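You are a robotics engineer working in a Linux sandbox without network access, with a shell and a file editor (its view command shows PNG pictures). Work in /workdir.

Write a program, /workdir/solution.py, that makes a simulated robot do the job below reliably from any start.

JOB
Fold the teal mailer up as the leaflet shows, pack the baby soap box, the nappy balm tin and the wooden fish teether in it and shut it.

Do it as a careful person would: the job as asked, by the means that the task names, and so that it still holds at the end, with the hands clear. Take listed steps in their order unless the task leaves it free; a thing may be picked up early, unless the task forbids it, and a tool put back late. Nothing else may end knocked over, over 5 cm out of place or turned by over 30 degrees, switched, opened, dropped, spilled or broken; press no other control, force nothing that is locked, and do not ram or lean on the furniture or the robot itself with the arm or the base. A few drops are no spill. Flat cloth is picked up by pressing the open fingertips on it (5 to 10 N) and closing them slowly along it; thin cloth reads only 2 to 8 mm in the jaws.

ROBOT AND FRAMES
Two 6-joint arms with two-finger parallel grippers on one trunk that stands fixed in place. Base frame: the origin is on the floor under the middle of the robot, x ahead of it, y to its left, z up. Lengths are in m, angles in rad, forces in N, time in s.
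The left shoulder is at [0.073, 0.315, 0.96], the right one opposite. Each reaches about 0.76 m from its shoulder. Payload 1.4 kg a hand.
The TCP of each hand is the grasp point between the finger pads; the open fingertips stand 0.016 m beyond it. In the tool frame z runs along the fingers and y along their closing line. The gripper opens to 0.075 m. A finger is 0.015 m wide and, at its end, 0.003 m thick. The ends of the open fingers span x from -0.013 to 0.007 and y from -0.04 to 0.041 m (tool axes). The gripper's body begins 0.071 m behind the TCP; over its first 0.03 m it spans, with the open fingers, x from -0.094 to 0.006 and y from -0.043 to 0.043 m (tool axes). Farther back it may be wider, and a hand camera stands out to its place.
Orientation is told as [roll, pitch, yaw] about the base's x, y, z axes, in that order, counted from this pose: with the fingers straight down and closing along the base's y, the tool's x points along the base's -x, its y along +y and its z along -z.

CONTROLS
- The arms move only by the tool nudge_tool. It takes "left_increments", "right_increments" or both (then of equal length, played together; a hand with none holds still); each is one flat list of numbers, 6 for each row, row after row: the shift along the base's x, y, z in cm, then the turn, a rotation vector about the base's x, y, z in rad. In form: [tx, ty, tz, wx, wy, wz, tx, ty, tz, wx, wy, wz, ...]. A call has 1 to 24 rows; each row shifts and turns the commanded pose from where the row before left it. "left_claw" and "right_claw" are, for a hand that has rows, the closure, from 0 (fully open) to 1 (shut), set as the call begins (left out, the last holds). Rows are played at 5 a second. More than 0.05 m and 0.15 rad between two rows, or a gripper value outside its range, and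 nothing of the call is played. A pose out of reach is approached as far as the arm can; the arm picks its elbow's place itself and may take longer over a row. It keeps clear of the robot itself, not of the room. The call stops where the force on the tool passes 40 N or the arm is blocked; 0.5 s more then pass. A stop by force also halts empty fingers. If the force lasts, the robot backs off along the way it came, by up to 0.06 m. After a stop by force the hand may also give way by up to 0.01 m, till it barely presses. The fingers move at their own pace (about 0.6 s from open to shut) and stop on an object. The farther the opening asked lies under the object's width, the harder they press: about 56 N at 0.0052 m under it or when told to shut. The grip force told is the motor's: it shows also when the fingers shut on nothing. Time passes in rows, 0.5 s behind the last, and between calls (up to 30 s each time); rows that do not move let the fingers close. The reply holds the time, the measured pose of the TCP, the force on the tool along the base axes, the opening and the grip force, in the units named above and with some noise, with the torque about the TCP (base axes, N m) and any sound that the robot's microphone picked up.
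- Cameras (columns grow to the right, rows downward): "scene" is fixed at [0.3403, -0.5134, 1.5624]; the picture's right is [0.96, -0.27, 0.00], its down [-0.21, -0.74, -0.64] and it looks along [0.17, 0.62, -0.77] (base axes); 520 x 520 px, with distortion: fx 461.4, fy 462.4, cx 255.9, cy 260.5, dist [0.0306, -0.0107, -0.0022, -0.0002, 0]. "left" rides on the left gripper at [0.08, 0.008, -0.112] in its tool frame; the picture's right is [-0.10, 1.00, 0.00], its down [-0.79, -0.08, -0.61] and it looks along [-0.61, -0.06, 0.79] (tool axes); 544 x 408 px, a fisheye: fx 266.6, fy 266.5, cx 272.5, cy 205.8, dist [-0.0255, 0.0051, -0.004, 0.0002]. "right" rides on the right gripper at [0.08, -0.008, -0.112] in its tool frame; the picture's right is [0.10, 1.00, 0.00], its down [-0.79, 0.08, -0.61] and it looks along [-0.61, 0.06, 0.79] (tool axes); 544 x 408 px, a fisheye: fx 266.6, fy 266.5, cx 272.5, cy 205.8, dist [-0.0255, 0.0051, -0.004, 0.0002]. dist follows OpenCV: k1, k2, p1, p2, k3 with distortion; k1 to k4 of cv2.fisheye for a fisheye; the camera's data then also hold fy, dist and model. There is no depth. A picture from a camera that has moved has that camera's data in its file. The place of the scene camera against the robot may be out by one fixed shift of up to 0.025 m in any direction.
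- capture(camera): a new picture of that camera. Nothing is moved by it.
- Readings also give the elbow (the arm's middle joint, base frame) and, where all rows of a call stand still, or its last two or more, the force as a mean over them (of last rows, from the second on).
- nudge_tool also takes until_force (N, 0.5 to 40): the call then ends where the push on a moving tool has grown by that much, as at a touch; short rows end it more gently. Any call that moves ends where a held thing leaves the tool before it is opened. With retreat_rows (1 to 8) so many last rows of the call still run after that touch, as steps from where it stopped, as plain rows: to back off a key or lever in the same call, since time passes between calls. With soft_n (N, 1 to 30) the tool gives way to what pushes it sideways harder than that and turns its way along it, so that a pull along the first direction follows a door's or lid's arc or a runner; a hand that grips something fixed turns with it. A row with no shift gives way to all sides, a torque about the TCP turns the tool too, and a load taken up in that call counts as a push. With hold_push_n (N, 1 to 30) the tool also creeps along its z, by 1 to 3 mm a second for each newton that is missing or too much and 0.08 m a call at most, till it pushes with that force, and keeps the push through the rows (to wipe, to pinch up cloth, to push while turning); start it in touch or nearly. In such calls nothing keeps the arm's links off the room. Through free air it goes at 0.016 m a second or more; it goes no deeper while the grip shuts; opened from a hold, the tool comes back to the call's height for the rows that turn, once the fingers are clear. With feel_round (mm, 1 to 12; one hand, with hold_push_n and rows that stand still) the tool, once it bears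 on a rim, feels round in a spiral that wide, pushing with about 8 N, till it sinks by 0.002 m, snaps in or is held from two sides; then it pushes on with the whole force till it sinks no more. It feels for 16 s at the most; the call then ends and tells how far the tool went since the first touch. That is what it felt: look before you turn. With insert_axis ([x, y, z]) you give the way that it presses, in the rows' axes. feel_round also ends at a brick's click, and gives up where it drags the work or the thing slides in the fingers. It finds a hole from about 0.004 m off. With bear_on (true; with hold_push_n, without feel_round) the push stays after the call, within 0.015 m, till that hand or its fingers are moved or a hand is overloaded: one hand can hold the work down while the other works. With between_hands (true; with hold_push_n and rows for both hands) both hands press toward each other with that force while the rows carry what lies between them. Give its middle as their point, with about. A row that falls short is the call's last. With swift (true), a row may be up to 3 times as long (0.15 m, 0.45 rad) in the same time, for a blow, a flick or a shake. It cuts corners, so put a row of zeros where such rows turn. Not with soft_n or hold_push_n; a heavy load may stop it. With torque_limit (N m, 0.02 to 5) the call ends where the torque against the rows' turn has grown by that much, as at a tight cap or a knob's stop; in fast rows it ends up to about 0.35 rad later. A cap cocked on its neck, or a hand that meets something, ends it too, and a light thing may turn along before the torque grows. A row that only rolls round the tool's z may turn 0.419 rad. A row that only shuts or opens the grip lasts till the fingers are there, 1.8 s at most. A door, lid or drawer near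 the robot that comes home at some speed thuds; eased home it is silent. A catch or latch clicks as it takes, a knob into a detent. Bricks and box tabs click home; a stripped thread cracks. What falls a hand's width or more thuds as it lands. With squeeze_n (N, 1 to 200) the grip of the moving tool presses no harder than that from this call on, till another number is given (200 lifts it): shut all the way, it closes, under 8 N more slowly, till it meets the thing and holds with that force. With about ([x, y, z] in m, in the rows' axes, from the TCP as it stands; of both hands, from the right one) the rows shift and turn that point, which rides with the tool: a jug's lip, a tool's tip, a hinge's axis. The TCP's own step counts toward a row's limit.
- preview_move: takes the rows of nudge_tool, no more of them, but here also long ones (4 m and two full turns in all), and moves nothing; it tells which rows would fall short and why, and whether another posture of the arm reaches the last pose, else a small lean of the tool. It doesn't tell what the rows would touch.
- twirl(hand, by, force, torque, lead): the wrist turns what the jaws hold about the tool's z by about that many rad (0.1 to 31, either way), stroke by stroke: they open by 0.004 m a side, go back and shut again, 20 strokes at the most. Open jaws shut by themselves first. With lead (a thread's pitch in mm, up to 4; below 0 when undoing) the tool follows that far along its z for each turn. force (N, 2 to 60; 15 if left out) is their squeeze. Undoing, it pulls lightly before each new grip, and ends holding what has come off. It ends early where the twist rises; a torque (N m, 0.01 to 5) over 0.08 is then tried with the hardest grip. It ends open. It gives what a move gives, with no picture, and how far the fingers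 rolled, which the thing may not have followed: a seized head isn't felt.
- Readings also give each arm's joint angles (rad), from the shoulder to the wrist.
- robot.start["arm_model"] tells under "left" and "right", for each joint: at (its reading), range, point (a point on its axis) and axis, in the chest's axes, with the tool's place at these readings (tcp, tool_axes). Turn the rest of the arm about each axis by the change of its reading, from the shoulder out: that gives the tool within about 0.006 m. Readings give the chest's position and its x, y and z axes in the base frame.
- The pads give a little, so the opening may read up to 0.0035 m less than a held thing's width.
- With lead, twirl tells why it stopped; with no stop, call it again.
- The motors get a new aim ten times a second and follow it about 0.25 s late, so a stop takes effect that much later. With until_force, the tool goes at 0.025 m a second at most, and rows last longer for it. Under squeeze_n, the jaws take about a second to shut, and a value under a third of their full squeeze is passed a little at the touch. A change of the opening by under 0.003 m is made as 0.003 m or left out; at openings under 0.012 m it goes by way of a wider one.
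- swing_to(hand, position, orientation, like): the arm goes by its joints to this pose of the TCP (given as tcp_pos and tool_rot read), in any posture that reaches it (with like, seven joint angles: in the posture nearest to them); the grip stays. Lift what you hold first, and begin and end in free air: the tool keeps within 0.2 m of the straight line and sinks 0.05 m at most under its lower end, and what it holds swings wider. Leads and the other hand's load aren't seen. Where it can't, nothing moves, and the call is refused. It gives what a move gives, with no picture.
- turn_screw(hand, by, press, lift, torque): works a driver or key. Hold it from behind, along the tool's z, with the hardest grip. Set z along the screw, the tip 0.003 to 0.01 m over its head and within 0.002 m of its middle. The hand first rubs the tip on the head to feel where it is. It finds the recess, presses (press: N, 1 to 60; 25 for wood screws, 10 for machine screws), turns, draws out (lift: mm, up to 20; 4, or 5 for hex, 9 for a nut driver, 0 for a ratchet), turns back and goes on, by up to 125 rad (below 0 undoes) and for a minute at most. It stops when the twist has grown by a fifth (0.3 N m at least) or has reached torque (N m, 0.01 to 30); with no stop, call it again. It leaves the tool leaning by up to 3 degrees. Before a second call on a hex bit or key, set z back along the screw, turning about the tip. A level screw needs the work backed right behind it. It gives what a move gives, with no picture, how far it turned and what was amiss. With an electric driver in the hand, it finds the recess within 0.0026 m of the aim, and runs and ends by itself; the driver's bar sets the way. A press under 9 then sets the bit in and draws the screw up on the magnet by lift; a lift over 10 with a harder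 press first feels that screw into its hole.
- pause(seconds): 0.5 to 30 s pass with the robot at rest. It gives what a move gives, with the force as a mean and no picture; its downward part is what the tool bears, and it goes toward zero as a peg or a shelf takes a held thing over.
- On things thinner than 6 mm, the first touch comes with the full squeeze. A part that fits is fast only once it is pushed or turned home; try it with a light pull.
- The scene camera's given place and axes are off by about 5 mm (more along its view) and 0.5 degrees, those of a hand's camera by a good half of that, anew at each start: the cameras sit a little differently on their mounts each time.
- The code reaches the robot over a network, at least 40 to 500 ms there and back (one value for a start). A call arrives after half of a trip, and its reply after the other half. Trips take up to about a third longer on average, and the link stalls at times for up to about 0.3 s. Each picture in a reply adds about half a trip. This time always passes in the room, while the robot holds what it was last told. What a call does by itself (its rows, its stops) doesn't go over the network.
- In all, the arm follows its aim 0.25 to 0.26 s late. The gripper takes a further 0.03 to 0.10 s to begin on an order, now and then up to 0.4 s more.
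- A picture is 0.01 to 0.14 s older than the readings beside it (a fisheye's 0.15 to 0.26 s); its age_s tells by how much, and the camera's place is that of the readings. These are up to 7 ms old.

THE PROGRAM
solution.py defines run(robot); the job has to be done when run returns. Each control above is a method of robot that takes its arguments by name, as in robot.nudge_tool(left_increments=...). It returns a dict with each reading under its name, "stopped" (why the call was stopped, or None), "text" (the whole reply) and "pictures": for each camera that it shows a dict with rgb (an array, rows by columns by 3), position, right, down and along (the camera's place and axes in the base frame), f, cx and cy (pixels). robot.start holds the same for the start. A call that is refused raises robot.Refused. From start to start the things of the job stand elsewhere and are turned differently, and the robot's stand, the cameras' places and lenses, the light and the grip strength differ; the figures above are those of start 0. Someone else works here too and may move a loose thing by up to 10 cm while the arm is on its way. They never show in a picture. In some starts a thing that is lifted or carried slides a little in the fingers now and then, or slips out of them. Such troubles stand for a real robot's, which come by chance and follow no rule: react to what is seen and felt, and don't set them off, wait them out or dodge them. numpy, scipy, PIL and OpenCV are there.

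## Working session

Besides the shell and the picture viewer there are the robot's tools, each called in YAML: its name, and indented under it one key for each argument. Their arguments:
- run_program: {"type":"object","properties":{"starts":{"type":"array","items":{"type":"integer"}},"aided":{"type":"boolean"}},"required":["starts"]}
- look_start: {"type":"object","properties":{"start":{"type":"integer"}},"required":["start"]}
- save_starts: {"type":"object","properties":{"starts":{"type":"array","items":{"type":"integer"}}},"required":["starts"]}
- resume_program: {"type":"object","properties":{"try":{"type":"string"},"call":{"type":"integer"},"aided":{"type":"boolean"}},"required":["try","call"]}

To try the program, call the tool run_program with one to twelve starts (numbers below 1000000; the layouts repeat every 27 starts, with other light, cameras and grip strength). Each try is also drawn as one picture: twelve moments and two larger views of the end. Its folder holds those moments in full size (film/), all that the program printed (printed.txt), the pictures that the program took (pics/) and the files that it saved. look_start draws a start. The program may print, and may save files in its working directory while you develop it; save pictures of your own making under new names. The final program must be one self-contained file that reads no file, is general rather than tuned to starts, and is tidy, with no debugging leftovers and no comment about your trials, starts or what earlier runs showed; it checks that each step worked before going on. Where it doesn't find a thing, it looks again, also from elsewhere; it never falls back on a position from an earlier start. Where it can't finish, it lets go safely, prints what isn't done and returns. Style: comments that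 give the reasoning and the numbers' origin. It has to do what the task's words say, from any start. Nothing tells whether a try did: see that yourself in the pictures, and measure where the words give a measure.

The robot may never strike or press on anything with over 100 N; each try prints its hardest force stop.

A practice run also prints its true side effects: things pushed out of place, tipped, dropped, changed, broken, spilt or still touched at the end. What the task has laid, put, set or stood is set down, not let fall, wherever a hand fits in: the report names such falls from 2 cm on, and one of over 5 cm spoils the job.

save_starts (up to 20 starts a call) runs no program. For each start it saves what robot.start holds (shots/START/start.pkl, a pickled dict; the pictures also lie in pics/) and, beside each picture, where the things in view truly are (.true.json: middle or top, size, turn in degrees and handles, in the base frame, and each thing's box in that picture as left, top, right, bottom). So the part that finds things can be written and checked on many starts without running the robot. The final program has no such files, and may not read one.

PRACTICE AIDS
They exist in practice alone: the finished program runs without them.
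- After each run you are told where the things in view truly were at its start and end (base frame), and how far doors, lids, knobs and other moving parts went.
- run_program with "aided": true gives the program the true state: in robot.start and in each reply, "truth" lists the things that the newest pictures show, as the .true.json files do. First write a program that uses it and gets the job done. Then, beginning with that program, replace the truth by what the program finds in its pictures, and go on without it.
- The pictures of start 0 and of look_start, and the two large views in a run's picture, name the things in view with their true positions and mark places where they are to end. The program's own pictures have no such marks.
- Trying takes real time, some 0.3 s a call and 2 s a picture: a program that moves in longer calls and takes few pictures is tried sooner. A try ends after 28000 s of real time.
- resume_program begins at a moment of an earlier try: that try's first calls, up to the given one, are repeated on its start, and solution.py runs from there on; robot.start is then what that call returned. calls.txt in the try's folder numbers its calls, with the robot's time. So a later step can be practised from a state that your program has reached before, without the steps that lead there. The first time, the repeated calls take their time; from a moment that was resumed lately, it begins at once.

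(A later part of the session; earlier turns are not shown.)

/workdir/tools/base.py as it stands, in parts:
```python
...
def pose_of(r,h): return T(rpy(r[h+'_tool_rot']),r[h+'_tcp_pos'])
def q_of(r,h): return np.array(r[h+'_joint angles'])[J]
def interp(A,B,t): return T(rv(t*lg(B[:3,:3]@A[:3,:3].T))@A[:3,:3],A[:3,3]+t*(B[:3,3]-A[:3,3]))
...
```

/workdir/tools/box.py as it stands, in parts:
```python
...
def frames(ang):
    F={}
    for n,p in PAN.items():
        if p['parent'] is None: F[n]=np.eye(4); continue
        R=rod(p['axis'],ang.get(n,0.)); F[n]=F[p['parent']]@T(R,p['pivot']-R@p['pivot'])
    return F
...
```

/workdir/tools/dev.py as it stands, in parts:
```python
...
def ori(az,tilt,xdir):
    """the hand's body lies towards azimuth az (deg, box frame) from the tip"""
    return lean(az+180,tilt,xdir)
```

```bash
cd /workdir; cat tools/dev.py; cat tools/cam.py; cat tools/flat.py; cat tools/mock.py; cat tools/mont.py; cat solution.py
```

```text
from flat import *
from scipy.optimize import least_squares
def grav(arm,q):
    M,pts,axs,fr=arm.fk(q,True)
    com=[(1,(pts[1]+pts[2])/2,1.4),(2,(pts[2]+pts[3])/2,1.0),(3,pts[4],.45),(4,pts[5],.4),(5,app(M,[-.044,0,-.085]),.6)]
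    return np.array([sum(axs[i]@np.cross(c-pts[i],[0,0,-9.8*m]) for k,c,m in com if k>=i) for i in range(6)])
def dq_of(arm,x,q): return x[6:12]+x[12:18]*grav(arm,q)+x[18:24]*(q-arm.at)
def calib9():
    if os.path.exists('/workdir/v/cal9.pkl'): return pickle.load(open('/workdir/v/cal9.pkl','rb'))
    D=pickle.load(open('/workdir/v/c4.pkl','rb')); st=pickle.load(open('/workdir/shots/9/start.pkl','rb')); out={}
    for h,rows in D.items():
        arm=Arm(st,h)
        def res(x):
            o=[]
            for q,g,d,C,X,_,_n in rows:
                A=arm.fk(q+dq_of(arm,x,q))@X@T(rv(x[3:6]),x[:3])@inv(X); B=C@inv(X)
                o.append(np.r_[1000*(A-B)[:3,3],150*lg(A[:3,:3]@B[:3,:3].T)])
            return np.r_[np.ravel(o),x[:3]/.003,x[3:6]/.006,x[6:12]/.05,x[12:]/.02]
        out[h]=least_squares(res,np.zeros(24),loss='cauchy').x
    pickle.dump(out,open('/workdir/v/cal9.pkl','wb')); return out
SH={'front wall':'F','back wall':'B','lid':'lid','tuck flap':'tuck'}
for a,b in (('right','R'),('left','L')):
    for k,v in (('front ear','eF'),('back ear','eB'),('outer wall','o'),('wall top','t'),('inner wall','i'),('lid wing','w')): SH[a+' '+k]=v+b
def true_state(tr):
    ang={}; piv={}; Mb=None
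    for t in tr or []:
        n=t['name'][12:]
        if t['name']=='teal mailer': Mb=T(rz(np.radians(t['yaw'])),t['centre']); tilt=t['tilt']
        if n in SH: ang[SH[n]]=t['now']; piv[SH[n]]=np.array(t['pivot'])
    if Mb is not None and tilt<2:
        F=frames({k:np.radians(v) for k,v in ang.items()}); A=[[0,0,0]];B=[Mb[:3,3]]
        for k in ('F','B','oL','oR'):
            if k in piv: A.append(PAN[k]['pivot']); B.append(piv[k])
        if len(A)>3:
            A=np.array(A,float)[:,:2];B=np.array(B)[:,:2]; a=(A-A.mean(0))@[1,1j]; c=(B-B.mean(0))@[1,1j]
            R=rz(np.angle((c*a.conj()).sum())); Mb=T(R,np.r_[B.mean(0)-R[:2,:2]@A.mean(0),.7415])
    return Mb,ang
KP=np.array([200,160,170,17,16,9.])
TIP=np.array([0,0,.0165])
class Dev(Bot):
    def __init__(s,robot,start=9):
        st=pickle.load(open('/workdir/shots/%d/start.pkl'%start,'rb')); super().__init__(robot,st)
        s.cal=calib9(); s.ang={}; s.tp={'left':TIP,'right':TIP}; s.upd()
        if s.r['time_s']>0:
            pass
    def upd(s,r=None):
        Mb,ang=true_state((r or s.r).get('truth')); s.ang.update(ang); s.seen=ang
        if Mb is not None: s.Mnow=Mb
        if not hasattr(s,'Mb'): s.Mb=getattr(s,'Mnow',None)
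    def sync(s): s.upd(); s.Mb=s.Mnow
    def true(s,h,M=None):
        a=s.arm[h]; M=s.pose(h) if M is None else M; q,_=a.ik(M,q_of(s.r,h)); return a.fk(q+dq_of(a,s.cal[h],q))
    def read(s,h,Mt):
        a=s.arm[h]; qt,e=s.solve(h,Mt); q=qt
        for _ in range(3): q=qt-dq_of(a,s.cal[h],q)
        return a.fk(q)@inv(a.fk(qt))@Mt
    def P(s,h,p,R):
        R=s.Mb[:3,:3]@R; t=app(s.Mb,np.array(p[:3])/1000.); t[2]=.74+p[2]/1000
        M=s.read(h,T(R,t-R@s.tp[h]))
        if len(p)>3:
            a=s.arm[h]; q,_=s.solve(h,M); A,pts,axs,_=a.fk(q,True)
            M=a.fk(q+np.cross(axs,t-pts)@(s.Mb[:3,:3]@np.array(p[3:],float))/KP)@inv(A)@M
        return M
    def tip(s,h):
        t=app(s.true(h),s.tp[h]); p=app(inv(s.Mnow),t); p[2]=t[2]-.74; return np.round(p*1000,1)
    def to(s,h,ps,R,step=.01,claw=None,**kw):
        ps=ps if isinstance(ps,list) else [ps]
        r=s.go(h,[s.P(h,p,R) for p in ps],step=step,claw=claw,**kw); s.upd(); return r
    def hop(s,h,p,R,claw=None):
        r=s.fly(h,s.P(h,p,R),claw); s.upd(); return r
    def say(s,tag,h,keys):
        s.upd(); d=inv(s.Mb)@s.Mnow
        print(tag,s.tip(h),'F',np.round(s.Mb[:3,:3].T@s.force(h)).astype(int),' '.join('%s=%s'%(k,round(s.seen[k]) if k in s.seen else '?') for k in keys.split()),'box',np.round(1000*d[:2,3]).astype(int),round(np.degrees(np.arctan2(d[1,0],d[0,0]))))
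    def snap(s,c,tag=''):
        p=super().snap(c,tag); s.r['truth']=s.log[-1]['truth']; s.upd(); return p
def lean(az,tilt,xdir):
    """tool z leans by tilt (deg) towards the azimuth az (deg, box frame); xdir: azimuth of tool x"""
    a,t,x=np.radians([az,tilt,xdir]); return rv(np.array([np.sin(a),-np.cos(a),0])*t)@tool([0,0,-1],[np.cos(x),np.sin(x),0])
def _look(s,h,tag=''):
    """flat blank only: true tool pose from the hand's picture"""
    s.r.update(s.robot.pause(seconds=.5)); p=s.snap(h,tag); x=s.cal[h]; M=s.pose(h); X=inv(M)@cam_pose(p)@T(rv(x[3:6]),x[:3])
    C,r,ok,H,m,P=fit_cam(with_pose(p,s.true(h)@X),s.Mnow,(10,6,4,3,2)); Mt=C@inv(X)
    t=app(Mt,TIP); q=app(inv(s.Mnow),t); q[2]=t[2]-.74
    return np.round(q*1000,1)
Dev.look=_look
def _touch(s,h,p,R,deep=7):
    """down on to the table at p; returns the table's z in the model's terms"""
    s.to(h,[(p[0],p[1],8),(p[0],p[1],-4,0,0,-2)],R,step=.006); return s.tip(h)[2]
Dev.touch=_touch
def guarded(f):
    def run(robot):
        b=Dev(robot)
        try: f(b,robot)
        except Abort:
            import traceback; print('ABORT at line',[x.lineno for x in traceback.extract_tb(sys.exc_info()[2]) if 'solution' in x.filename])
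            for c in ('scene','left','right'): b.snap(c,'abort')
        b.save()
        if hasattr(robot,'_n'): print('calls',robot._n)
    return run
def _bear(s,h,n,rows=8):
    s.r=s.robot.nudge_tool(**{h+'_increments':[0.]*6*rows},hold_push_n=n,bear_on=True)
    print('bear',np.round(s.force(h)),s.tip(h),[l for l in s.r['text'].split('\n') if not l.startswith(('time_s','left_','right_','chest','left joints','right joints','stops so far'))])
    s.cmd[h]=s.pose(h)
Dev.bear=_bear
def _F(s,h): return s.Mb[:3,:3].T@s.force(h)
Dev.F=_F
def _press(s,h,p,R,n):
    s.to(h,[(p[0],p[1],12),(p[0],p[1],1,0,0,-n/2)],R,step=.006); f=n/2
    for _ in range(3):
        e=n-s.F(h)[2]
        if abs(e)<3: break
        f+=e*.8; s.to(h,(p[0],p[1],1,0,0,-f),R,step=.006)
    print('press',s.tip(h),np.round(s.F(h)))
Dev.press=_press
def _finger(s,h,R,op):
    s.tp[h]=TIP+np.array([-.001,-np.sign(R[2,1])*(op/2+1.5)/1000 if op else 0,0]); return 1-op/75
Dev.finger=_finger
def ori(az,tilt,xdir):
    """the hand's body lies towards azimuth az (deg, box frame) from the tip"""
    return lean(az+180,tilt,xdir)
import numpy as np, cv2
def project(p,P):
    P=np.asarray(P,float); d=P-np.asarray(p['position'])
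    x=d@np.asarray(p['right']); y=d@np.asarray(p['down']); z=d@np.asarray(p['along'])
    k=p['dist']
    if p['model']=='fisheye':
        r=np.hypot(x,y); th=np.arctan2(r,z); t2=th*th
        s=th*(1+t2*(k[0]+t2*(k[1]+t2*(k[2]+t2*k[3]))))/np.maximum(r,1e-9)
        u,v=x*s,y*s
    else:
        z=np.maximum(z,1e-3);a,b=x/z,y/z; r2=a*a+b*b; g=1+r2*(k[0]+r2*(k[1]+r2*k[4]))
        u=a*g+2*k[2]*a*b+k[3]*(r2+2*a*a); v=b*g+k[2]*(r2+2*b*b)+2*k[3]*a*b
    return np.stack([p['f']*u+p['cx'],p['fy']*v+p['cy']],-1)
def ray(p,uv):
    uv=np.asarray(uv,float).reshape(-1,1,2)
    K=np.array([[p['f'],0,p['cx']],[0,p['fy'],p['cy']],[0,0,1]])
    if p['model']=='fisheye': n=cv2.fisheye.undistortPoints(uv,K,np.asarray(p['dist'],float))
    else: n=cv2.undistortPoints(uv,K,np.asarray(p['dist'],float))
    n=n.reshape(-1,2)
    d=n[:,:1]*np.asarray(p['right'])+n[:,1:]*np.asarray(p['down'])+np.asarray(p['along'])
    return d/np.linalg.norm(d,axis=1,keepdims=True)
def onplane(p,uv,z):
    d=ray(p,uv); o=np.asarray(p['position']); return o+d*((z-o[2])/d[:,2:])
def ortho(p,o,u,v,w,h,res):
    a,b=np.meshgrid(np.arange(w)*res,np.arange(h)*res)
    P=np.asarray(o)+a[...,None]*np.asarray(u)+b[...,None]*np.asarray(v)
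    m=project(p,P).astype(np.float32)
    return cv2.remap(np.ascontiguousarray(p['rgb']),m[...,0],m[...,1],cv2.INTER_CUBIC)
from box import *
from scipy.ndimage import map_coordinates
def flat_samples(step=0.005):
    out=[]
    for n,p in PAN.items():
        q=p['pts']; c=q.mean(0)
        for i in p['free']:
            a,b=q[i],q[(i+1)%len(q)]; L=np.linalg.norm(b-a); t=(b-a)/L; nn=np.array([t[1],-t[0]]); nn*=np.sign(nn@(a-c))
            if n[0]=='e' and i==0: continue
            k=max(1,int(L/step))
            for j in range(k):
                x=a+(b-a)*(j+.5)/k
                if n[0]=='o' and abs(x[0])<.153: continue
                if n[0]=='i' and i==1 and .016<abs(x[1])<.04: continue
                out.append((x,nn,n+str(i)))
    for s in (1,-1):
        for r in (1,-1):
            for v in (.02,.024,.028,.032,.036):
                out.append((np.array([s*.0949,r*v]),np.array([s,0.]),'sl0')); out.append((np.array([s*.0983,r*v]),np.array([-s,0.]),'sl1'))
            out.append((np.array([s*.097,r*.018]),np.array([0.,r]),'sl2')); out.append((np.array([s*.097,r*.0387]),np.array([0.,-r]),'sl3'))
    return np.array([np.r_[o[0],0] for o in out]),np.array([np.r_[o[1],0] for o in out]),np.array([o[2] for o in out])
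SP,SN,SL=flat_samples()
def grip_mask(p,opening):
    m=np.zeros(p['rgb'].shape[:2],np.uint8); return m
def match(p,tl,P,N,rng):
    uv=project(p,P); tg=project(p,P+np.cross([0,0,1.],N)*1e-3)-uv; n=np.c_[tg[:,1],-tg[:,0]]; n/=np.linalg.norm(n,axis=1,keepdims=True)
    n*=np.sign(((project(p,P+N*1e-3)-uv)*n).sum(1))[:,None]
    s=np.arange(-rng-2,rng+2.01,0.5); X=uv[:,None]+s[None,:,None]*n[:,None]
    v=map_coordinates(tl,[X[...,1],X[...,0]],order=1,cval=np.nan)
    g=np.nan_to_num(v[:,:-4]-v[:,4:],nan=0); sm=s[2:-2]
    k=np.clip(np.argmax(g*np.exp(-.5*(sm/rng)**2),1),1,len(sm)-2); i=np.arange(len(P))
    a,b,c=g[i,k-1],g[i,k],g[i,k+1]; d=sm[k]+.5*np.clip(.5*(a-c)/np.minimum(a-2*b+c,-1e-9),-1,1)
    return uv+d[:,None]*n,n,b>0.12
def fit_cam(p,Mbox,rngs=(30,20,14,10,6,4,3,3,2)):
    tl=tealness(p['rgb']); C=inv(Mbox)@cam_pose(p)
    for rng in rngs:
        P=SP.copy(); P[:,2]=TH/2
        m,n,ok=match(with_pose(p,C),tl,P,SN,rng)
        def res(x): return ((project(with_pose(p,T(rv(x[3:])@C[:3,:3],C[:3,3]+x[:3])),P)-m)*n).sum(1)
        x=np.zeros(6)
        for _ in range(3):
            r=res(x); Jm=np.array([(res(x+1e-5*e)-r)/1e-5 for e in np.eye(6)]).T
            w=ok/(1+(r/(rng/4))**2)**2
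            H=Jm.T@(Jm*w[:,None])+np.diag([1e4]*3+[1e2]*3)*rng
            x-=np.linalg.solve(H,Jm.T@(w*r))
        r=res(x); C=T(rv(x[3:])@C[:3,:3],C[:3,3]+x[:3])
    return Mbox@C,r,ok&(abs(r)<1.2),H,m,P
import sys; sys.path.insert(0,'/workdir/tools'); sys.path.insert(0,'/workdir')
from base import *
class Mock:
    class Refused(Exception): pass
    def __init__(s,start=9,shift=(0,0,0)):
        s.start=pickle.load(open('/workdir/shots/%d/start.pkl'%start,'rb')); s._n=0
        s.truth=json.load(open('/workdir/shots/%d/pics/000_scene.true.json'%start))['things']; s.start['truth']=s.truth
        s.arm={h:Arm(s.start,h) for h in('left','right')}; s.q={h:q_of(s.start,h) for h in s.arm}; s.cmd={h:pose_of(s.start,h) for h in s.arm}; s.shift=np.array(shift)
    def reply(s,text=''):
        s._n+=1; r=dict(s.start); r['text']=text or 'time_s'; r['stopped']=None
        if s._n==6:
            for t in s.truth:
                for k in('centre','pivot'):
                    if k in t and 'mailer' in t['name']: t[k]=list(np.array(t[k])+s.shift)
        for h in s.arm:
            M=s.arm[h].fk(s.q[h]); r[h+'_tcp_pos']=M[:3,3]; r[h+'_tool_rot']=to_rpy(M[:3,:3]); r[h+'_joint angles']=np.insert(s.q[h],2,0)
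        return r
    def nudge_tool(s,**k):
        for h in s.arm:
            for row in np.reshape(k.get(h+'_increments',[]),(-1,6)):
                s.cmd[h]=T(rv(row[3:])@s.cmd[h][:3,:3],s.cmd[h][:3,3]+row[:3]/100); s.q[h],e=s.arm[h].ik(s.cmd[h],s.q[h])
                if e>2e-3:
                    import traceback; print('MOCK short',h,round(e,4),s.cmd[h][:3,3],s.q[h],[x.lineno for x in traceback.extract_stack() if 'solution' in x.filename])
        return s.reply()
    def pause(s,**k): return s.reply()
    def capture(s,camera): return s.reply()
if __name__=='__main__':
    import solution,io,contextlib,os
    os.chdir('/tmp'); o=io.StringIO()
    with contextlib.redirect_stdout(o): solution.run(Mock(9,(float(sys.argv[1]) if len(sys.argv)>1 else 0,0,0)))
    print('\n'.join([l for l in o.getvalue().split('\n') if 'MOCK' in l or 'unreach' in l or 'ABORT' in l or 'calls' in l][:20]))
import sys,pickle,numpy as np,cv2
def mont(ims,out,cols=3,labels=None,scale=1.0):
    h=max(i.shape[0] for i in ims); w=max(i.shape[1] for i in ims); rows=(len(ims)+cols-1)//cols
    W=np.zeros((rows*h,cols*w,3),np.uint8)
    for k,im in enumerate(ims):
        y,x=(k//cols)*h,(k%cols)*w; W[y:y+im.shape[0],x:x+im.shape[1]]=im
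        if labels: cv2.putText(W,str(labels[k]),(x+4,y+16),0,0.55,(255,255,0),1,cv2.LINE_AA)
    if scale!=1: W=cv2.resize(W,None,fx=scale,fy=scale,interpolation=cv2.INTER_AREA if scale<1 else cv2.INTER_CUBIC)
    cv2.imwrite(out,W[...,::-1])
if __name__=='__main__':
    import glob
    d=glob.glob('/workdir/runs/%s*'%sys.argv[1])[0]
    L=pickle.load(open(d+'/log.pkl','rb'))
    idx=eval('list(range(len(L)))[%s]'%sys.argv[2]) if ':' in sys.argv[2] else eval('[%s]'%sys.argv[2])
    mont([L[i]['pic']['rgb'] for i in idx],'/workdir/v/a.png',int(sys.argv[3]) if len(sys.argv)>3 else 3,['%d %s'%(i,L[i]['tag']) for i in idx],float(sys.argv[4]) if len(sys.argv)>4 else 1)
import sys; sys.path.insert(0,'/workdir/tools')
from dev import *
@guarded
def run(b,robot):
    b.hop('right',(200,-40,120),lean(0,0,-60),claw=1)
    R=lean(0,0,-90); b.hop('left',(0,-20,40),R,claw=.5); b.to('left',[(0,-20,10),(0,-20,2)],R,step=.006)
    for k in range(2):
        b.r=robot.nudge_tool(left_increments=[0.]*18+[.4,0,0,0,0,0]*11,hold_push_n=6.); b.say('drag','left',''); print(b.r['left_tcp_pos'])
    b.cmd['left']=b.pose('left'); b.to('left',(0,68,40),R); b.sync()
    RL=ori(180,45,-90)
    b.hop('left',(5,40,50),RL,claw=1); b.press('left',(5,40),RL,22)
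    print('n',robot._n)
    K='F'; U=30
    for tilt,op,N in ((20,16,10),(10,0,12),(30,16,12)):
        RR=rv([0,.3,0])@ori(-90,tilt,0); c=b.finger('right',RR,op)
        b.hop('right',(U,-122,40),RR,claw=c); b.snap('scene'); b.sync()
        z0=b.touch('right',(U,-119),RR); print('==',tilt,op,N,'table',z0,b.force('right'))
        def arc(a,r,f=0): a=np.radians(a); return (U,-54-r*np.cos(a),z0+r*np.sin(a),0,f*np.cos(a),-f*np.sin(a))
        b.to('right',[(U,-119,z0,0,0,-1),(U,-114,z0,0,N,-1)],RR,step=.003)
        L=[]
        for a in (2,4,6,9,12,16,20,25,30,40,50):
            t=b.tip('right'); f=b.F('right'); L.append([t[1],t[2]-z0,f[1],f[2],b.ang['F']])
            if t[1]>-108 and t[2]-z0>np.radians(b.ang['F'])*55+3: break
            b.to('right',arc(a,60,N),RR,step=.003)
        print(np.round(L,1).T); t=b.tip('right')
        b.to('right',(U,-130,t[2]),RR); b.say('off','right',K); print(b.ang['F']); b.to('right',(U,-130,40),RR)
        if b.ang['F']>5: break
    b.snap('right'); b.snap('left'); b.snap('scene')
```

View /workdir/start0/pics/000_scene.png

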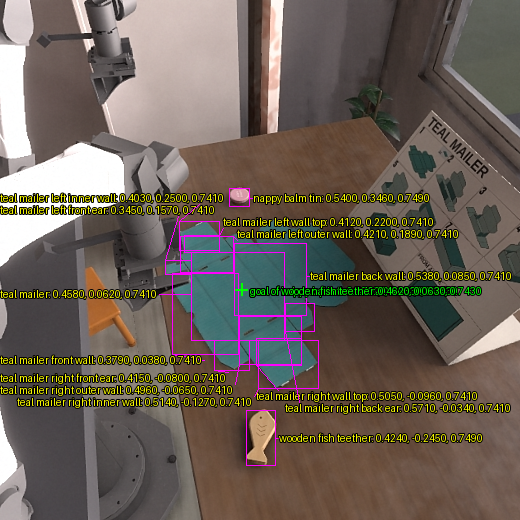

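```bash
cd /workdir; cat tools/c4.py | head -40; cat > /tmp/a.py <<'E'
import sys; sys.path.insert(0,'/workdir/tools')
from dev import *
L=pickle.load(open('runs/004_start9/log.pkl','rb')); st=pickle.load(open('shots/9/start.pkl','rb'))
print(len(L),L[0].keys())
for h in ('left','right'):
    a=Arm(st,h); E=[];Q=[]
    for l in L:
        if l['cam']!=h: continue
        M=pose_of(l['r'],h); C=l['cmd'][h]; q=q_of(l['r'],h); qc,_=a.ik(C,q); qm,_=a.ik(M,q)
        E.append(np.r_[1000*(M-C)[:3,3],np.degrees(lg(M[:3,:3]@C[:3,:3].T))]); Q.append(1000*(qm-qc))
    E=np.array(E);print(h,'mean',E.mean(0),'sd',E.std(0)); print(np.mean(Q,0),np.std(Q,0))
    print(a.pt,a.ax,a.rng,a.at)
E
python /tmp/a.py
```

```text
import sys; sys.path.insert(0,'/workdir/tools')
from flat import *
from scipy.optimize import least_squares
out=pickle.load(open('v/c3.pkl','rb')); st=pickle.load(open('shots/9/start.pkl','rb'))
Mb=T(rz(np.radians(-91.3)),[.333,.003,.7414])
def grav(arm,q):
    M,pts,axs,fr=arm.fk(q,True)
    com=[(1,(pts[1]+pts[2])/2,1.4),(2,(pts[2]+pts[3])/2,1.0),(3,pts[4],.45),(4,pts[5],.4),(5,app(M,[-.044,0,-.085]),.6)]
    return np.array([sum(axs[i]@np.cross(c-pts[i],[0,0,-9.8*m]) for k,c,m in com if k>=i) for i in range(6)])
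D={}
for h in ('right','left'):
    arm=Arm(st,h); prev=None; rows=[]
    for e,C in out:
        if e['cam']!=h: continue
        C,r,ok,H,m,P=fit_cam(with_pose(e['pic'],C),Mb,(4,3,3,2,2))
        q=q_of(e['r'],h); M=pose_of(e['r'],h); X=inv(M)@cam_pose(e['pic'])
        q0,_=arm.ik(M,q)
        if prev is not None: rows.append((q0,grav(arm,q),np.sign(q-prev),C,X,e['r'][h+'_opening'],ok.sum()))
        prev=q
    D[h]=rows
pickle.dump(D,open('v/c4.pkl','wb'))
for h in D:
    arm=Arm(st,h); rows=D[h]
    for feats in (['o'],['o','g'],['o','g','s'],['o','g','d'],['o','g','q'],['o','g','s','d','q']):
        def res(x):
            o=[]
            for q,g,d,C,X,_,_n in rows:
                f={'o':np.ones(6),'g':g,'s':np.tanh(g/.05),'d':d,'q':q-arm.at}
                dq=sum(x[6+6*k:12+6*k]*f[n] for k,n in enumerate(feats))
                A=arm.fk(q+dq)@X@T(rv(x[3:6]),x[:3])@inv(X); B=C@inv(X)
                o.append(np.r_[1000*(A-B)[:3,3],150*lg(A[:3,:3]@B[:3,:3].T)])
            return np.r_[np.ravel(o),x[:3]/.003,x[3:6]/.006,x[6:]/.05]
        x=least_squares(res,np.zeros(6+6*len(feats)),loss='soft_l1').x
        r=res(x)[:6*len(rows)].reshape(-1,6)
        print(h,feats,np.round(1.48*np.median(abs(r),0),2),np.round(np.sort(np.linalg.norm(r[:,:3],axis=1))[-3:],1))
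        if len(feats) in(2,5): print(np.round(x[:3]*1000,1),np.round(np.degrees(x[3:6]),2)); print(np.round(np.degrees(x[6:].reshape(-1,6)),2))
66 dict_keys(['tag', 'cam', 'pic', 'r', 'truth', 'cmd'])
left mean [-2.6994  0.4356 -0.9869  0.0126  0.0002  0.1697] sd [1.071  1.1796 1.3769 0.3341 0.2956 0.3357]
[ 3.0345 -8.2229 16.5462 -8.3759  0.996   5.6752] [1.9028 5.1579 7.2317 7.0453 5.5549 6.0603]
[[0.06   0.2999 0.919 ]
 [0.0777 0.2905 0.9599]
 [0.1195 0.2685 1.2196]
 [0.3416 0.1513 1.2435]
 [0.3768 0.1328 1.1696]
 [0.3419 0.1509 1.1342]] [[ 0.      0.     -1.    ]
 [ 0.4666  0.8845  0.    ]
 [ 0.4666  0.8845  0.    ]
 [ 0.4666  0.8845  0.    ]
 [ 0.8844 -0.4666  0.004 ]
 [-0.0007  0.0072  1.    ]] [[-2.5831  3.0194]
 [-1.5359  2.0595]
 [ 0.0349  3.0543]
 [-1.5359  1.5359]
 [ 0.0349  3.1067]
 [-2.0595  2.0595]] [0.4855 0.1799 1.5364 1.4212 1.5649 0.4801]
right mean [ 0.4478  1.6631 -0.1997 -0.0395 -0.0289  0.2932] sd [1.598  2.0199 2.331  0.5432 0.242  0.8732]
[  2.1251   6.8474 -10.7172   3.8654  -0.4713  -3.4803] [ 3.2319 10.9039 26.3434 18.4283  6.4777 15.2151]
[[ 0.06   -0.3001  0.919 ]
 [ 0.0762 -0.2884  0.9599]
 [ 0.1638 -0.2254  1.2009]
 [ 0.3685 -0.0782  1.1935]
 [ 0.4009 -0.0549  1.1197]
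 [ 0.3689 -0.0777  1.0842]] [[ 0.      0.      1.    ]
 [-0.5839  0.8119  0.    ]
 [-0.5839  0.8119  0.    ]
 [-0.5839  0.8119  0.    ]
 [-0.8118 -0.5838 -0.0061]
 [ 0.001   0.0091 -1.    ]] [[-2.5831  3.0194]
 [-1.5359  2.0595]
 [ 0.0349  3.0543]
 [-1.5359  1.5359]
 [ 0.0349  3.1067]
 [-2.0595  2.0595]] [0.6234 0.4208 1.4195 1.2952 1.564  0.6192]
```

```bash
cd /workdir; time python tools/c4.py; cat > /tmp/a.py <<'E'
import sys; sys.path.insert(0,'/workdir/tools')
from dev import *
L=pickle.load(open('runs/004_start9/log.pkl','rb')); st=pickle.load(open('shots/9/start.pkl','rb'))
for h in ('left','right'):
    a=Arm(st,h); pq=None
    for l in L:
        if l['cam']!=h: continue
        M=pose_of(l['r'],h); C=l['cmd'][h]; q=q_of(l['r'],h); qc,_=a.ik(C,q); qm,_=a.ik(M,q)
        if pq is not None: print(h[0],np.round(1000*(M-C)[:3,3],1),np.round(1000*(qm-qc)).astype(int),np.sign(np.round(q-pq,2)).astype(int),np.round(1000*(qm-q)).astype(int))
        pq=q
E
python /tmp/a.py | awk 'NR%3==0'; python -c "
import pickle;st=pickle.load(open('/workdir/shots/9/start.pkl','rb'));print(st['arm_model']['left'])"
```

```text
right ['o'] [1.53 3.98 2.56 0.8  0.63 0.77] [ 6.4  6.9 18.4]
right ['o', 'g'] [1.12 2.81 1.51 1.06 0.54 0.7 ] [ 5.   6.4 18. ]
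[ 0.1  2.5 -0.6] [ 0.08 -0.07 -0.1 ]
[[-0.07  2.29 -3.08  2.26  1.32 -3.08]
 [-0.   -0.08  0.25  0.53 -1.31  0.  ]]
right ['o', 'g', 's'] [1.17 2.77 1.47 0.99 0.52 0.71] [ 5.   6.4 18. ]
right ['o', 'g', 'd'] [1.06 2.08 1.3  0.89 0.47 0.73] [ 4.4  6.2 17.7]
right ['o', 'g', 'q'] [1.05 1.63 0.86 0.92 0.59 0.73] [ 3.5  4.8 18.4]
right ['o', 'g', 's', 'd', 'q'] [0.82 1.57 0.92 0.68 0.44 0.71] [ 3.8  4.  17.3]
[-0.   2.2 -1.4] [ 0.02 -0.1  -0.12]
[[ 0.05  0.39 -1.53  2.15  1.32 -3.02]
 [ 0.    0.13  0.19  0.02 -0.33 -0.  ]
 [ 0.    0.39 -1.53  0.21 -0.01 -0.04]
 [-0.05 -0.02  0.07  0.25 -0.03 -0.06]
 [-0.9  -1.11  0.22 -0.52  0.19 -0.09]]
left ['o'] [1.88 2.13 2.09 0.52 0.71 0.59] [4.4 5.1 6.8]
left ['o', 'g'] [1.3  1.33 1.12 0.6  0.75 0.51] [3.8 4.1 5.5]
[-1.6  0.3  1.2] [-0.08 -0.03  0.07]
[[-0.22  1.87 -3.72  2.33  1.14 -3.39]
 [ 0.   -0.05  0.35  0.49 -0.71 -0.  ]]
left ['o', 'g', 's'] [1.21 1.28 1.15 0.55 0.67 0.54] [3.6 4.4 5.7]
left ['o', 'g', 'd'] [1.02 1.43 0.76 0.52 0.64 0.62] [3.6 4.2 5. ]
left ['o', 'g', 'q'] [0.74 1.02 0.75 0.57 0.65 0.87] [2.7 2.8 3.3]
left ['o', 'g', 's', 'd', 'q'] [0.83 1.04 0.75 0.55 0.53 0.86] [2.6 2.9 3.1]
[-1.3  0.6  0.6] [-0.1  -0.06  0.03]
[[ 0.    0.19 -1.83  2.41  1.22 -3.34]
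 [ 0.    0.17  0.31  0.01 -0.43 -0.  ]
 [-0.    0.19 -1.83  0.07  0.05 -0.02]
 [-0.   -0.   -0.01 -0.03 -0.02  0.  ]
 [-1.04 -1.06  0.55 -0.09  0.07 -0.07]]
l [-1.1  0.7  0.4] [  1 -16  25 -16   5  -3] [-1  1 -1  1 -1  1] [-1  2 -3  2 -1  0]
l [-4.5 -0.5  0. ] [ 3 -7 13 -1 -8 13] [-1  1 -1  1  1 -1] [-1 -2  3 -1 -1  0]
l [-3.6 -0.6 -0.5] [ 3 -6 13 -5 -8 14] [ 1  1 -1  1  1 -1] [-1  0 -2  2 -1  0]
l [-2.3  0.3 -1.2] [  4 -19  36 -29   6   2] [-1  1 -1  1 -1  1] [ 0 -1  1 -1  0  1]
l [-3.2  0.3 -3.5] [ 7  1 11 -7 11 13] [-1 -1  1 -1 -1 -1] [ 0  0  1 -1  2  1]
l [-3.3 -0.1 -1.8] [  4  -9  18 -10   5  14] [-1 -1 -1  1 -1 -1] [ 1 -1 -1  1  1  1]
l [-2.4  1.4  0.4] [  3 -19  28 -17   8  10] [ 1  1 -1  1 -1 -1] [ 1 -2  0  1 -1 -1]
l [-3.9  0.2 -3.3] [  2  -4  22 -12  -2  11] [-1 -1 -1  1  1 -1] [ 0  0 -1  2 -1  0]
l [-3.5 -0.2 -0.1] [ 3 -9 14 -4 -5  9] [-1 -1  1 -1  1 -1] [ 1 -1  1  0 -1  1]
r [-0.4  2.1  0.7] [  1   4 -12   7  -5   9] [ 1  1 -1  1  1 -1] [-1  0 -2  1  0  1]
r [-0.1  1.  -2.2] [-1  2  6 -9 -8  1] [-1 -1  1  1  1 -1] [ 1  2 -1  2  1 -1]
r [-0.   0.7  1.5] [ -2   2 -11  12  -9 -13] [ 1  1  1 -1 -1  1] [ 0 -1  0 -2  1 -1]
r [-0.4 -0.3 -1. ] [ 2  1  4 -5  5  4] [-1 -1  1 -1 -1 -1] [ 0  0 -2  0  0 -2]
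r [-0.4  2.1  0.4] [ 4 -2  2 -3 -3  6] [-1  1 -1  1 -1 -1] [ 1  1 -2  1  0  0]
r [ 2.2  1.5 -2. ] [ 1  8 -6 -8  3 -7] [ 1  1 -1  1  1  1] [ 0  1 -1 -1  0 -2]
r [-1.5  0.1 -2.8] [  4   5   9 -15   4   6] [-1 -1  1 -1 -1 -1] [-1  0 -1 -1  0 -1]
r [-0.3  0.5 -0.1] [ 3 -1  2 -2  4 -3] [-1  1 -1 -1 -1  1] [ 1  0 -1  0 -2  1]
r [-0.5  2.9 -3.3] [ 7 13  0 -8 -2  9] [-1 -1  1 -1  1 -1] [ 0  2 -2  1  2  1]
r [4.  6.  4.8] [  5  39 -84  49   7 -49] [ 1  1 -1  1 -1  1] [ 0  0 -1  0 -1  1]
{'at': [0.48555, 0.17994, 0.0, 1.53641, 1.42122, 1.56486, 0.48014], 'range': [[-2.58309, 3.01942], [-1.53589, 2.05949], [0.0, 0.0], [0.03491, 3.05433], [-1.53589, 1.53589], [0.03491, 3.10669], [-2.05949, 2.05949]], 'point': [[0.06, 0.3, -0.0409], [0.0777, 0.2906, 0.0], [0.0777, 0.2906, 0.0], [0.1195, 0.2686, 0.2597], [0.3416, 0.1514, 0.2836], [0.3768, 0.1329, 0.2097], [0.3419, 0.151, 0.1743]], 'axis': [[0.0, 0.0, -1.0], [0.4666, 0.8845, 0.0], [0.0, 0.0, 0.0], [0.4666, 0.8845, 0.0], [0.4666, 0.8845, 0.0], [0.8844, -0.4666, 0.004], [-0.0007, 0.0072, 1.0]], 'slides': [False, False, False, False, False, False, False], 'tcp': [0.298, 0.1503, 0.0432], 'tool_axes': [[-1.0, 0.0054, -0.0008], [0.0054, 1.0, -0.0072], [0.0007, -0.0072, -1.0]]}
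real	0m23.585s
user	0m23.343s
sys	0m0.317s
```

```bash
cd /workdir; cat > tools/geo.py <<'E'
"""offline clearance model: hand + wrist against the mailer's panels, all in the box frame, mm"""
from dev import *
from scipy.optimize import minimize
ST=pickle.load(open('/workdir/shots/9/start.pkl','rb')); ARM={h:Arm(ST,h) for h in('left','right')}
def seg(a,b,st=5):
    a,b=np.array(a,float),np.array(b,float); n=max(1,int(np.linalg.norm(b-a)/st)); return [a+(b-a)*i/n for i in range(n+1)]
OUT=[(5,16.5),(-1,16.5),(-4,13.6),(-14,3),(-25,-9.5),(-42,-28),(-64,-40),(-82,-47),(-94,-53),(-94,-62),(5,-62),(5,16.5)]
def hand_pts(op,h):
    P=[];L=[]
    fl=[p for a,b in zip(OUT,OUT[1:]) for p in seg(a,b,4)]+[np.array([x,z]) for x in range(-80,5,10) for z in range(-55,10,10) if x>np.interp(z,[-53,-47,-40,-28,-9.5,3,13.6],[-94,-82,-64,-42,-25,-14,-4])]
    for s in(1,-1):
        for x,z in fl:
            for t in (0,2+.29*(16.5-z)): P.append((x,s*(op/2+t),z)); L.append('f%+d'%s)
    for x in np.linspace(-94,6,9):
        for y in np.linspace(-43,43,8):
            for z in np.linspace(-101,-62,4):
                if x in(-94,6) or abs(y)==43 or z in(-101,-62): P.append((x,y,z)); L.append('body')
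    for z in range(-110,-200,-15):
        for a in np.arange(0,6.28,.5): P.append((-44+31*np.cos(a),31*np.sin(a),z)); L.append('cyl')
    cy=8 if h=='left' else -8
    for d in np.ndindex(3,3,3): P.append(np.array([80,cy,-112])+15*(np.array(d)-1)); L.append('cam')
    for p in seg((-10,0,-125),(70,cy,-125),10): P.append(p); L.append('cam')
    return np.array(P,float),np.array(L)
_HP={}
def poly_d(P,q):
    a=q;b=np.roll(q,-1,0);e=b-a; d=P[:,None,:2]-a; t=np.clip((d*e).sum(-1)/(e*e).sum(-1),0,1)
    m=np.linalg.norm(d-t[...,None]*e,axis=-1).min(1); cr=e[:,0]*d[...,1]-e[:,1]*d[...,0]
    ins=(cr>=0).all(1)|(cr<=0).all(1)
    return np.hypot(np.where(ins,0,m),P[:,2])-1.4
def MB(x=.40,y=0,yaw=-90): return T(rz(np.radians(yaw)),[x,y,.7415])
def tool_pose(tip,R,op=0,fin=0):
    t=np.array([2,fin*(op/2+1),16.5]); return T(R,np.array(tip,float)-R@t)
def ik(h,M,Mb):
    W=Mb@T(M[:3,:3],M[:3,3]/1000); a=ARM[h]; d=W[:2,3]-a.pt[0][:2]; best=None
    for r in (0,1.3,-1.3):
        q,e=a.ik(W,[np.sign(a.ax[0][2])*np.arctan2(d[1],d[0]),.6,1.4,.6,1.57,r],it=25)
        if best is None or e<best[1]: best=(q,e)
        if e<1e-4: break
    q,e=best; mg=np.minimum(q-a.rng[:,0],a.rng[:,1]-q); return q,e,mg
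def cloud(h,M,op,Mb=None,q=None):
    if (op,h) not in _HP: _HP[op,h]=hand_pts(op,h)
    P,L=_HP[op,h]; P=app(M,P); r=np.zeros(len(P))
    if q is not None:
        pts=app(inv(Mb),ARM[h].fk(q,True)[1])*1000
        X=np.array(seg(pts[2],pts[3],20)+seg(pts[3],pts[4],15)+seg(pts[4],pts[5],15)); P=np.r_[P,X]; L=np.r_[L,['arm']*len(X)]; r=np.r_[r,np.full(len(X),36.)]
    return P,L,r
def clear(h,M,op,ang,Mb=None,q=None,show=15):
    P,L,r=cloud(h,M,op,Mb,q); F=frames({k:np.radians(v) for k,v in ang.items()}); out={}
    for n,f in F.items():
        if abs(f[2,3])<1e-6 and f[2,2]>.9999: continue
        g=f.copy(); g[:3,3]*=1000; d=poly_d(app(inv(g),P),PAN[n]['pts']*1000)-r; i=d.argmin()
        if d[i]<show: out[n]=(round(d[i]),L[i],round(np.linalg.norm(P[i]-app(M,[2,0,16.5]))))
    far=np.linalg.norm(P-app(M,[2,0,16.5]),axis=1)>op/2+25; z=P[:,2]-r; i=np.where(far,z,1e9).argmin()
    if z[i]<show: out['table']=(round(z[i]),L[i],0)
    return out
def check(tag,h,tip,o,ang={},op=0,fin=0,Mb=MB(),show=15):
    R=ori(*o) if len(o)==3 and np.ndim(o)==1 else o
    M=tool_pose(tip,R,op,fin); q,e,mg=ik(h,M,Mb); c=clear(h,M,op,ang,Mb,q,show)
    print('%-8s'%tag,h[0],np.round(tip).astype(int),o if np.ndim(o)==1 else '','UNREACH %.3f'%e if e>1e-3 else '','mg %.2f(j%d)'%(mg.min(),mg.argmin()),' '.join('%s:%d(%s%d)'%(k,*v) for k,v in c.items()))
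    return cloud(h,M,op,Mb,q)
def gap(a,b):
    from scipy.spatial.distance import cdist
    d=cdist(a[0],b[0])-a[2][:,None]-b[2]; i,j=np.unravel_index(d.argmin(),d.shape); return round(d[i,j]),a[1][i],b[1][j]
def on(n,u,v,ang,off=0):
    f=frames({k:np.radians(x) for k,x in ang.items()})[n]; return app(f,np.array([u,v,off])/1000)*1000
E
cat > /tmp/a.py <<'E'
import sys; sys.path.insert(0,'/workdir/tools')
from geo import *
# holder as backstop for the lid
for o in ((180,20,180),(180,30,180),(200,30,180),(225,25,200),(180,25,-90),(200,30,-110)):
  for tip in ((-70,-42,1.5),(-90,-42,1.5)):
    M=tool_pose(tip,ori(*o)); row=[]
    for B in (100,110,120,130,140,150,160):
        for lid in range(0,-100,-2):
            c=clear('left',M,0,dict(B=B,lid=lid),show=1)
            if not [k for k in c if k in('lid','tuck','wL','wR')]: break
        c=clear('left',M,0,dict(B=B,lid=lid),show=4); row.append((lid,'+'.join(k+':'+v[1] for k,v in c.items())))
    check('hold','left',tip,o); print('    ',row)
E
python /tmp/a.py
```

```text
hold     l [-70 -42   2] (180, 20, 180)  mg 1.07(j2) 
     [(0, ''), (-4, ''), (-18, 'lid:body'), (-34, 'lid:body'), (-48, 'lid:body+tuck:body'), (-60, 'lid:body+tuck:body+wL:body'), (-68, 'lid:body+tuck:body+wL:body')]
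hold     l [-90 -42   2] (180, 20, 180)  mg 1.02(j2) 
     [(0, ''), (-2, 'lid:body'), (-18, 'lid:body'), (-34, 'lid:body'), (-48, 'lid:body+tuck:body'), (-60, 'lid:body+tuck:body+wL:body'), (-68, 'lid:body+tuck:body+wL:body')]
hold     l [-70 -42   2] (180, 30, 180)  mg 0.95(j2) 
     [(0, ''), (-4, 'lid:body'), (-18, 'lid:body+tuck:body'), (-34, 'lid:body+tuck:body'), (-48, 'lid:body+tuck:body'), (-60, 'lid:body+tuck:body+wL:body'), (-68, 'lid:body+tuck:body+wL:body')]
hold     l [-90 -42   2] (180, 30, 180)  mg 0.91(j2) 
     [(0, ''), (-4, 'lid:body'), (-18, 'lid:body+tuck:body'), (-34, 'lid:body+tuck:body'), (-48, 'lid:body+tuck:body+wL:body'), (-60, 'lid:body+tuck:body+wL:body'), (-68, 'lid:body+tuck:body+wL:body')]
hold     l [-70 -42   2] (200, 30, 180)  mg 0.78(j2) 
     [(0, ''), (0, ''), (-8, ''), (-22, 'tuck:body'), (-36, 'lid:body+tuck:body'), (-50, 'lid:body+tuck:body'), (-62, 'lid:body+tuck:body+wL:body')]
hold     l [-90 -42   2] (200, 30, 180)  mg 0.74(j2) 
     [(0, ''), (0, ''), (-8, ''), (-22, 'tuck:body'), (-36, 'lid:body+tuck:body'), (-50, 'lid:body+tuck:body'), (-62, 'lid:body+tuck:body+wL:body')]
hold     l [-70 -42   2] (225, 25, 200)  mg 0.84(j2) 
     [(0, ''), (0, ''), (-14, 'lid:body'), (-30, 'lid:body'), (-46, 'lid:body'), (-60, 'lid:body'), (-74, '')]
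hold     l [-90 -42   2] (225, 25, 200)  mg 0.79(j2) 
     [(0, ''), (0, ''), (-14, 'lid:body'), (-30, 'lid:body'), (-46, 'lid:body'), (-60, 'lid:body'), (-74, '')]
hold     l [-70 -42   2] (180, 25, -90)  mg 1.13(j2) table:14(f+10)
     [(-76, 'B:f+1+lid:f+1+eBL:f+1+wL:f+1'), (-98, 'B:f+1+lid:f+1+eBL:f+1+wL:f+1'), (-98, 'B:f+1+lid:f+1+eBL:f+1+wL:f+1'), (-98, 'B:f+1+lid:f+1+eBL:f+1+wL:f+1'), (-98, 'lid:f-1+eBL:f+1+wL:f+1'), (-98, 'lid:f-1+wL:f+1'), (-98, 'lid:f-1+tuck:body+wL:body')]
hold     l [-90 -42   2] (180, 25, -90)  mg 1.09(j2) table:14(f+10)
     [(-54, 'eBL:f+1+wL:f+1'), (-92, 'eBL:f+1+wL:f+1'), (-98, 'eBL:f+1+wL:f+1'), (-98, 'eBL:f+1+wL:f+1'), (-98, 'eBL:f+1+wL:f+1'), (-98, 'lid:body+wL:body'), (-98, 'lid:body+wL:body')]
hold     l [-70 -42   2] (200, 30, -110)  mg 0.90(j2) 
     [(-26, 'wL:body'), (-40, 'lid:f+1+wL:body'), (-60, 'lid:f+1+wL:f+1'), (-82, 'wL:body'), (-92, 'wL:body'), (-98, 'wL:body'), (-98, 'lid:f+1+wL:body')]
hold     l [-90 -42   2] (200, 30, -110)  mg 0.87(j2) 
     [(-14, 'wL:body'), (-40, 'wL:body'), (-60, 'wL:f+1'), (-82, 'wL:body'), (-92, 'wL:body'), (-98, 'wL:body'), (-98, 'wL:body')]
```

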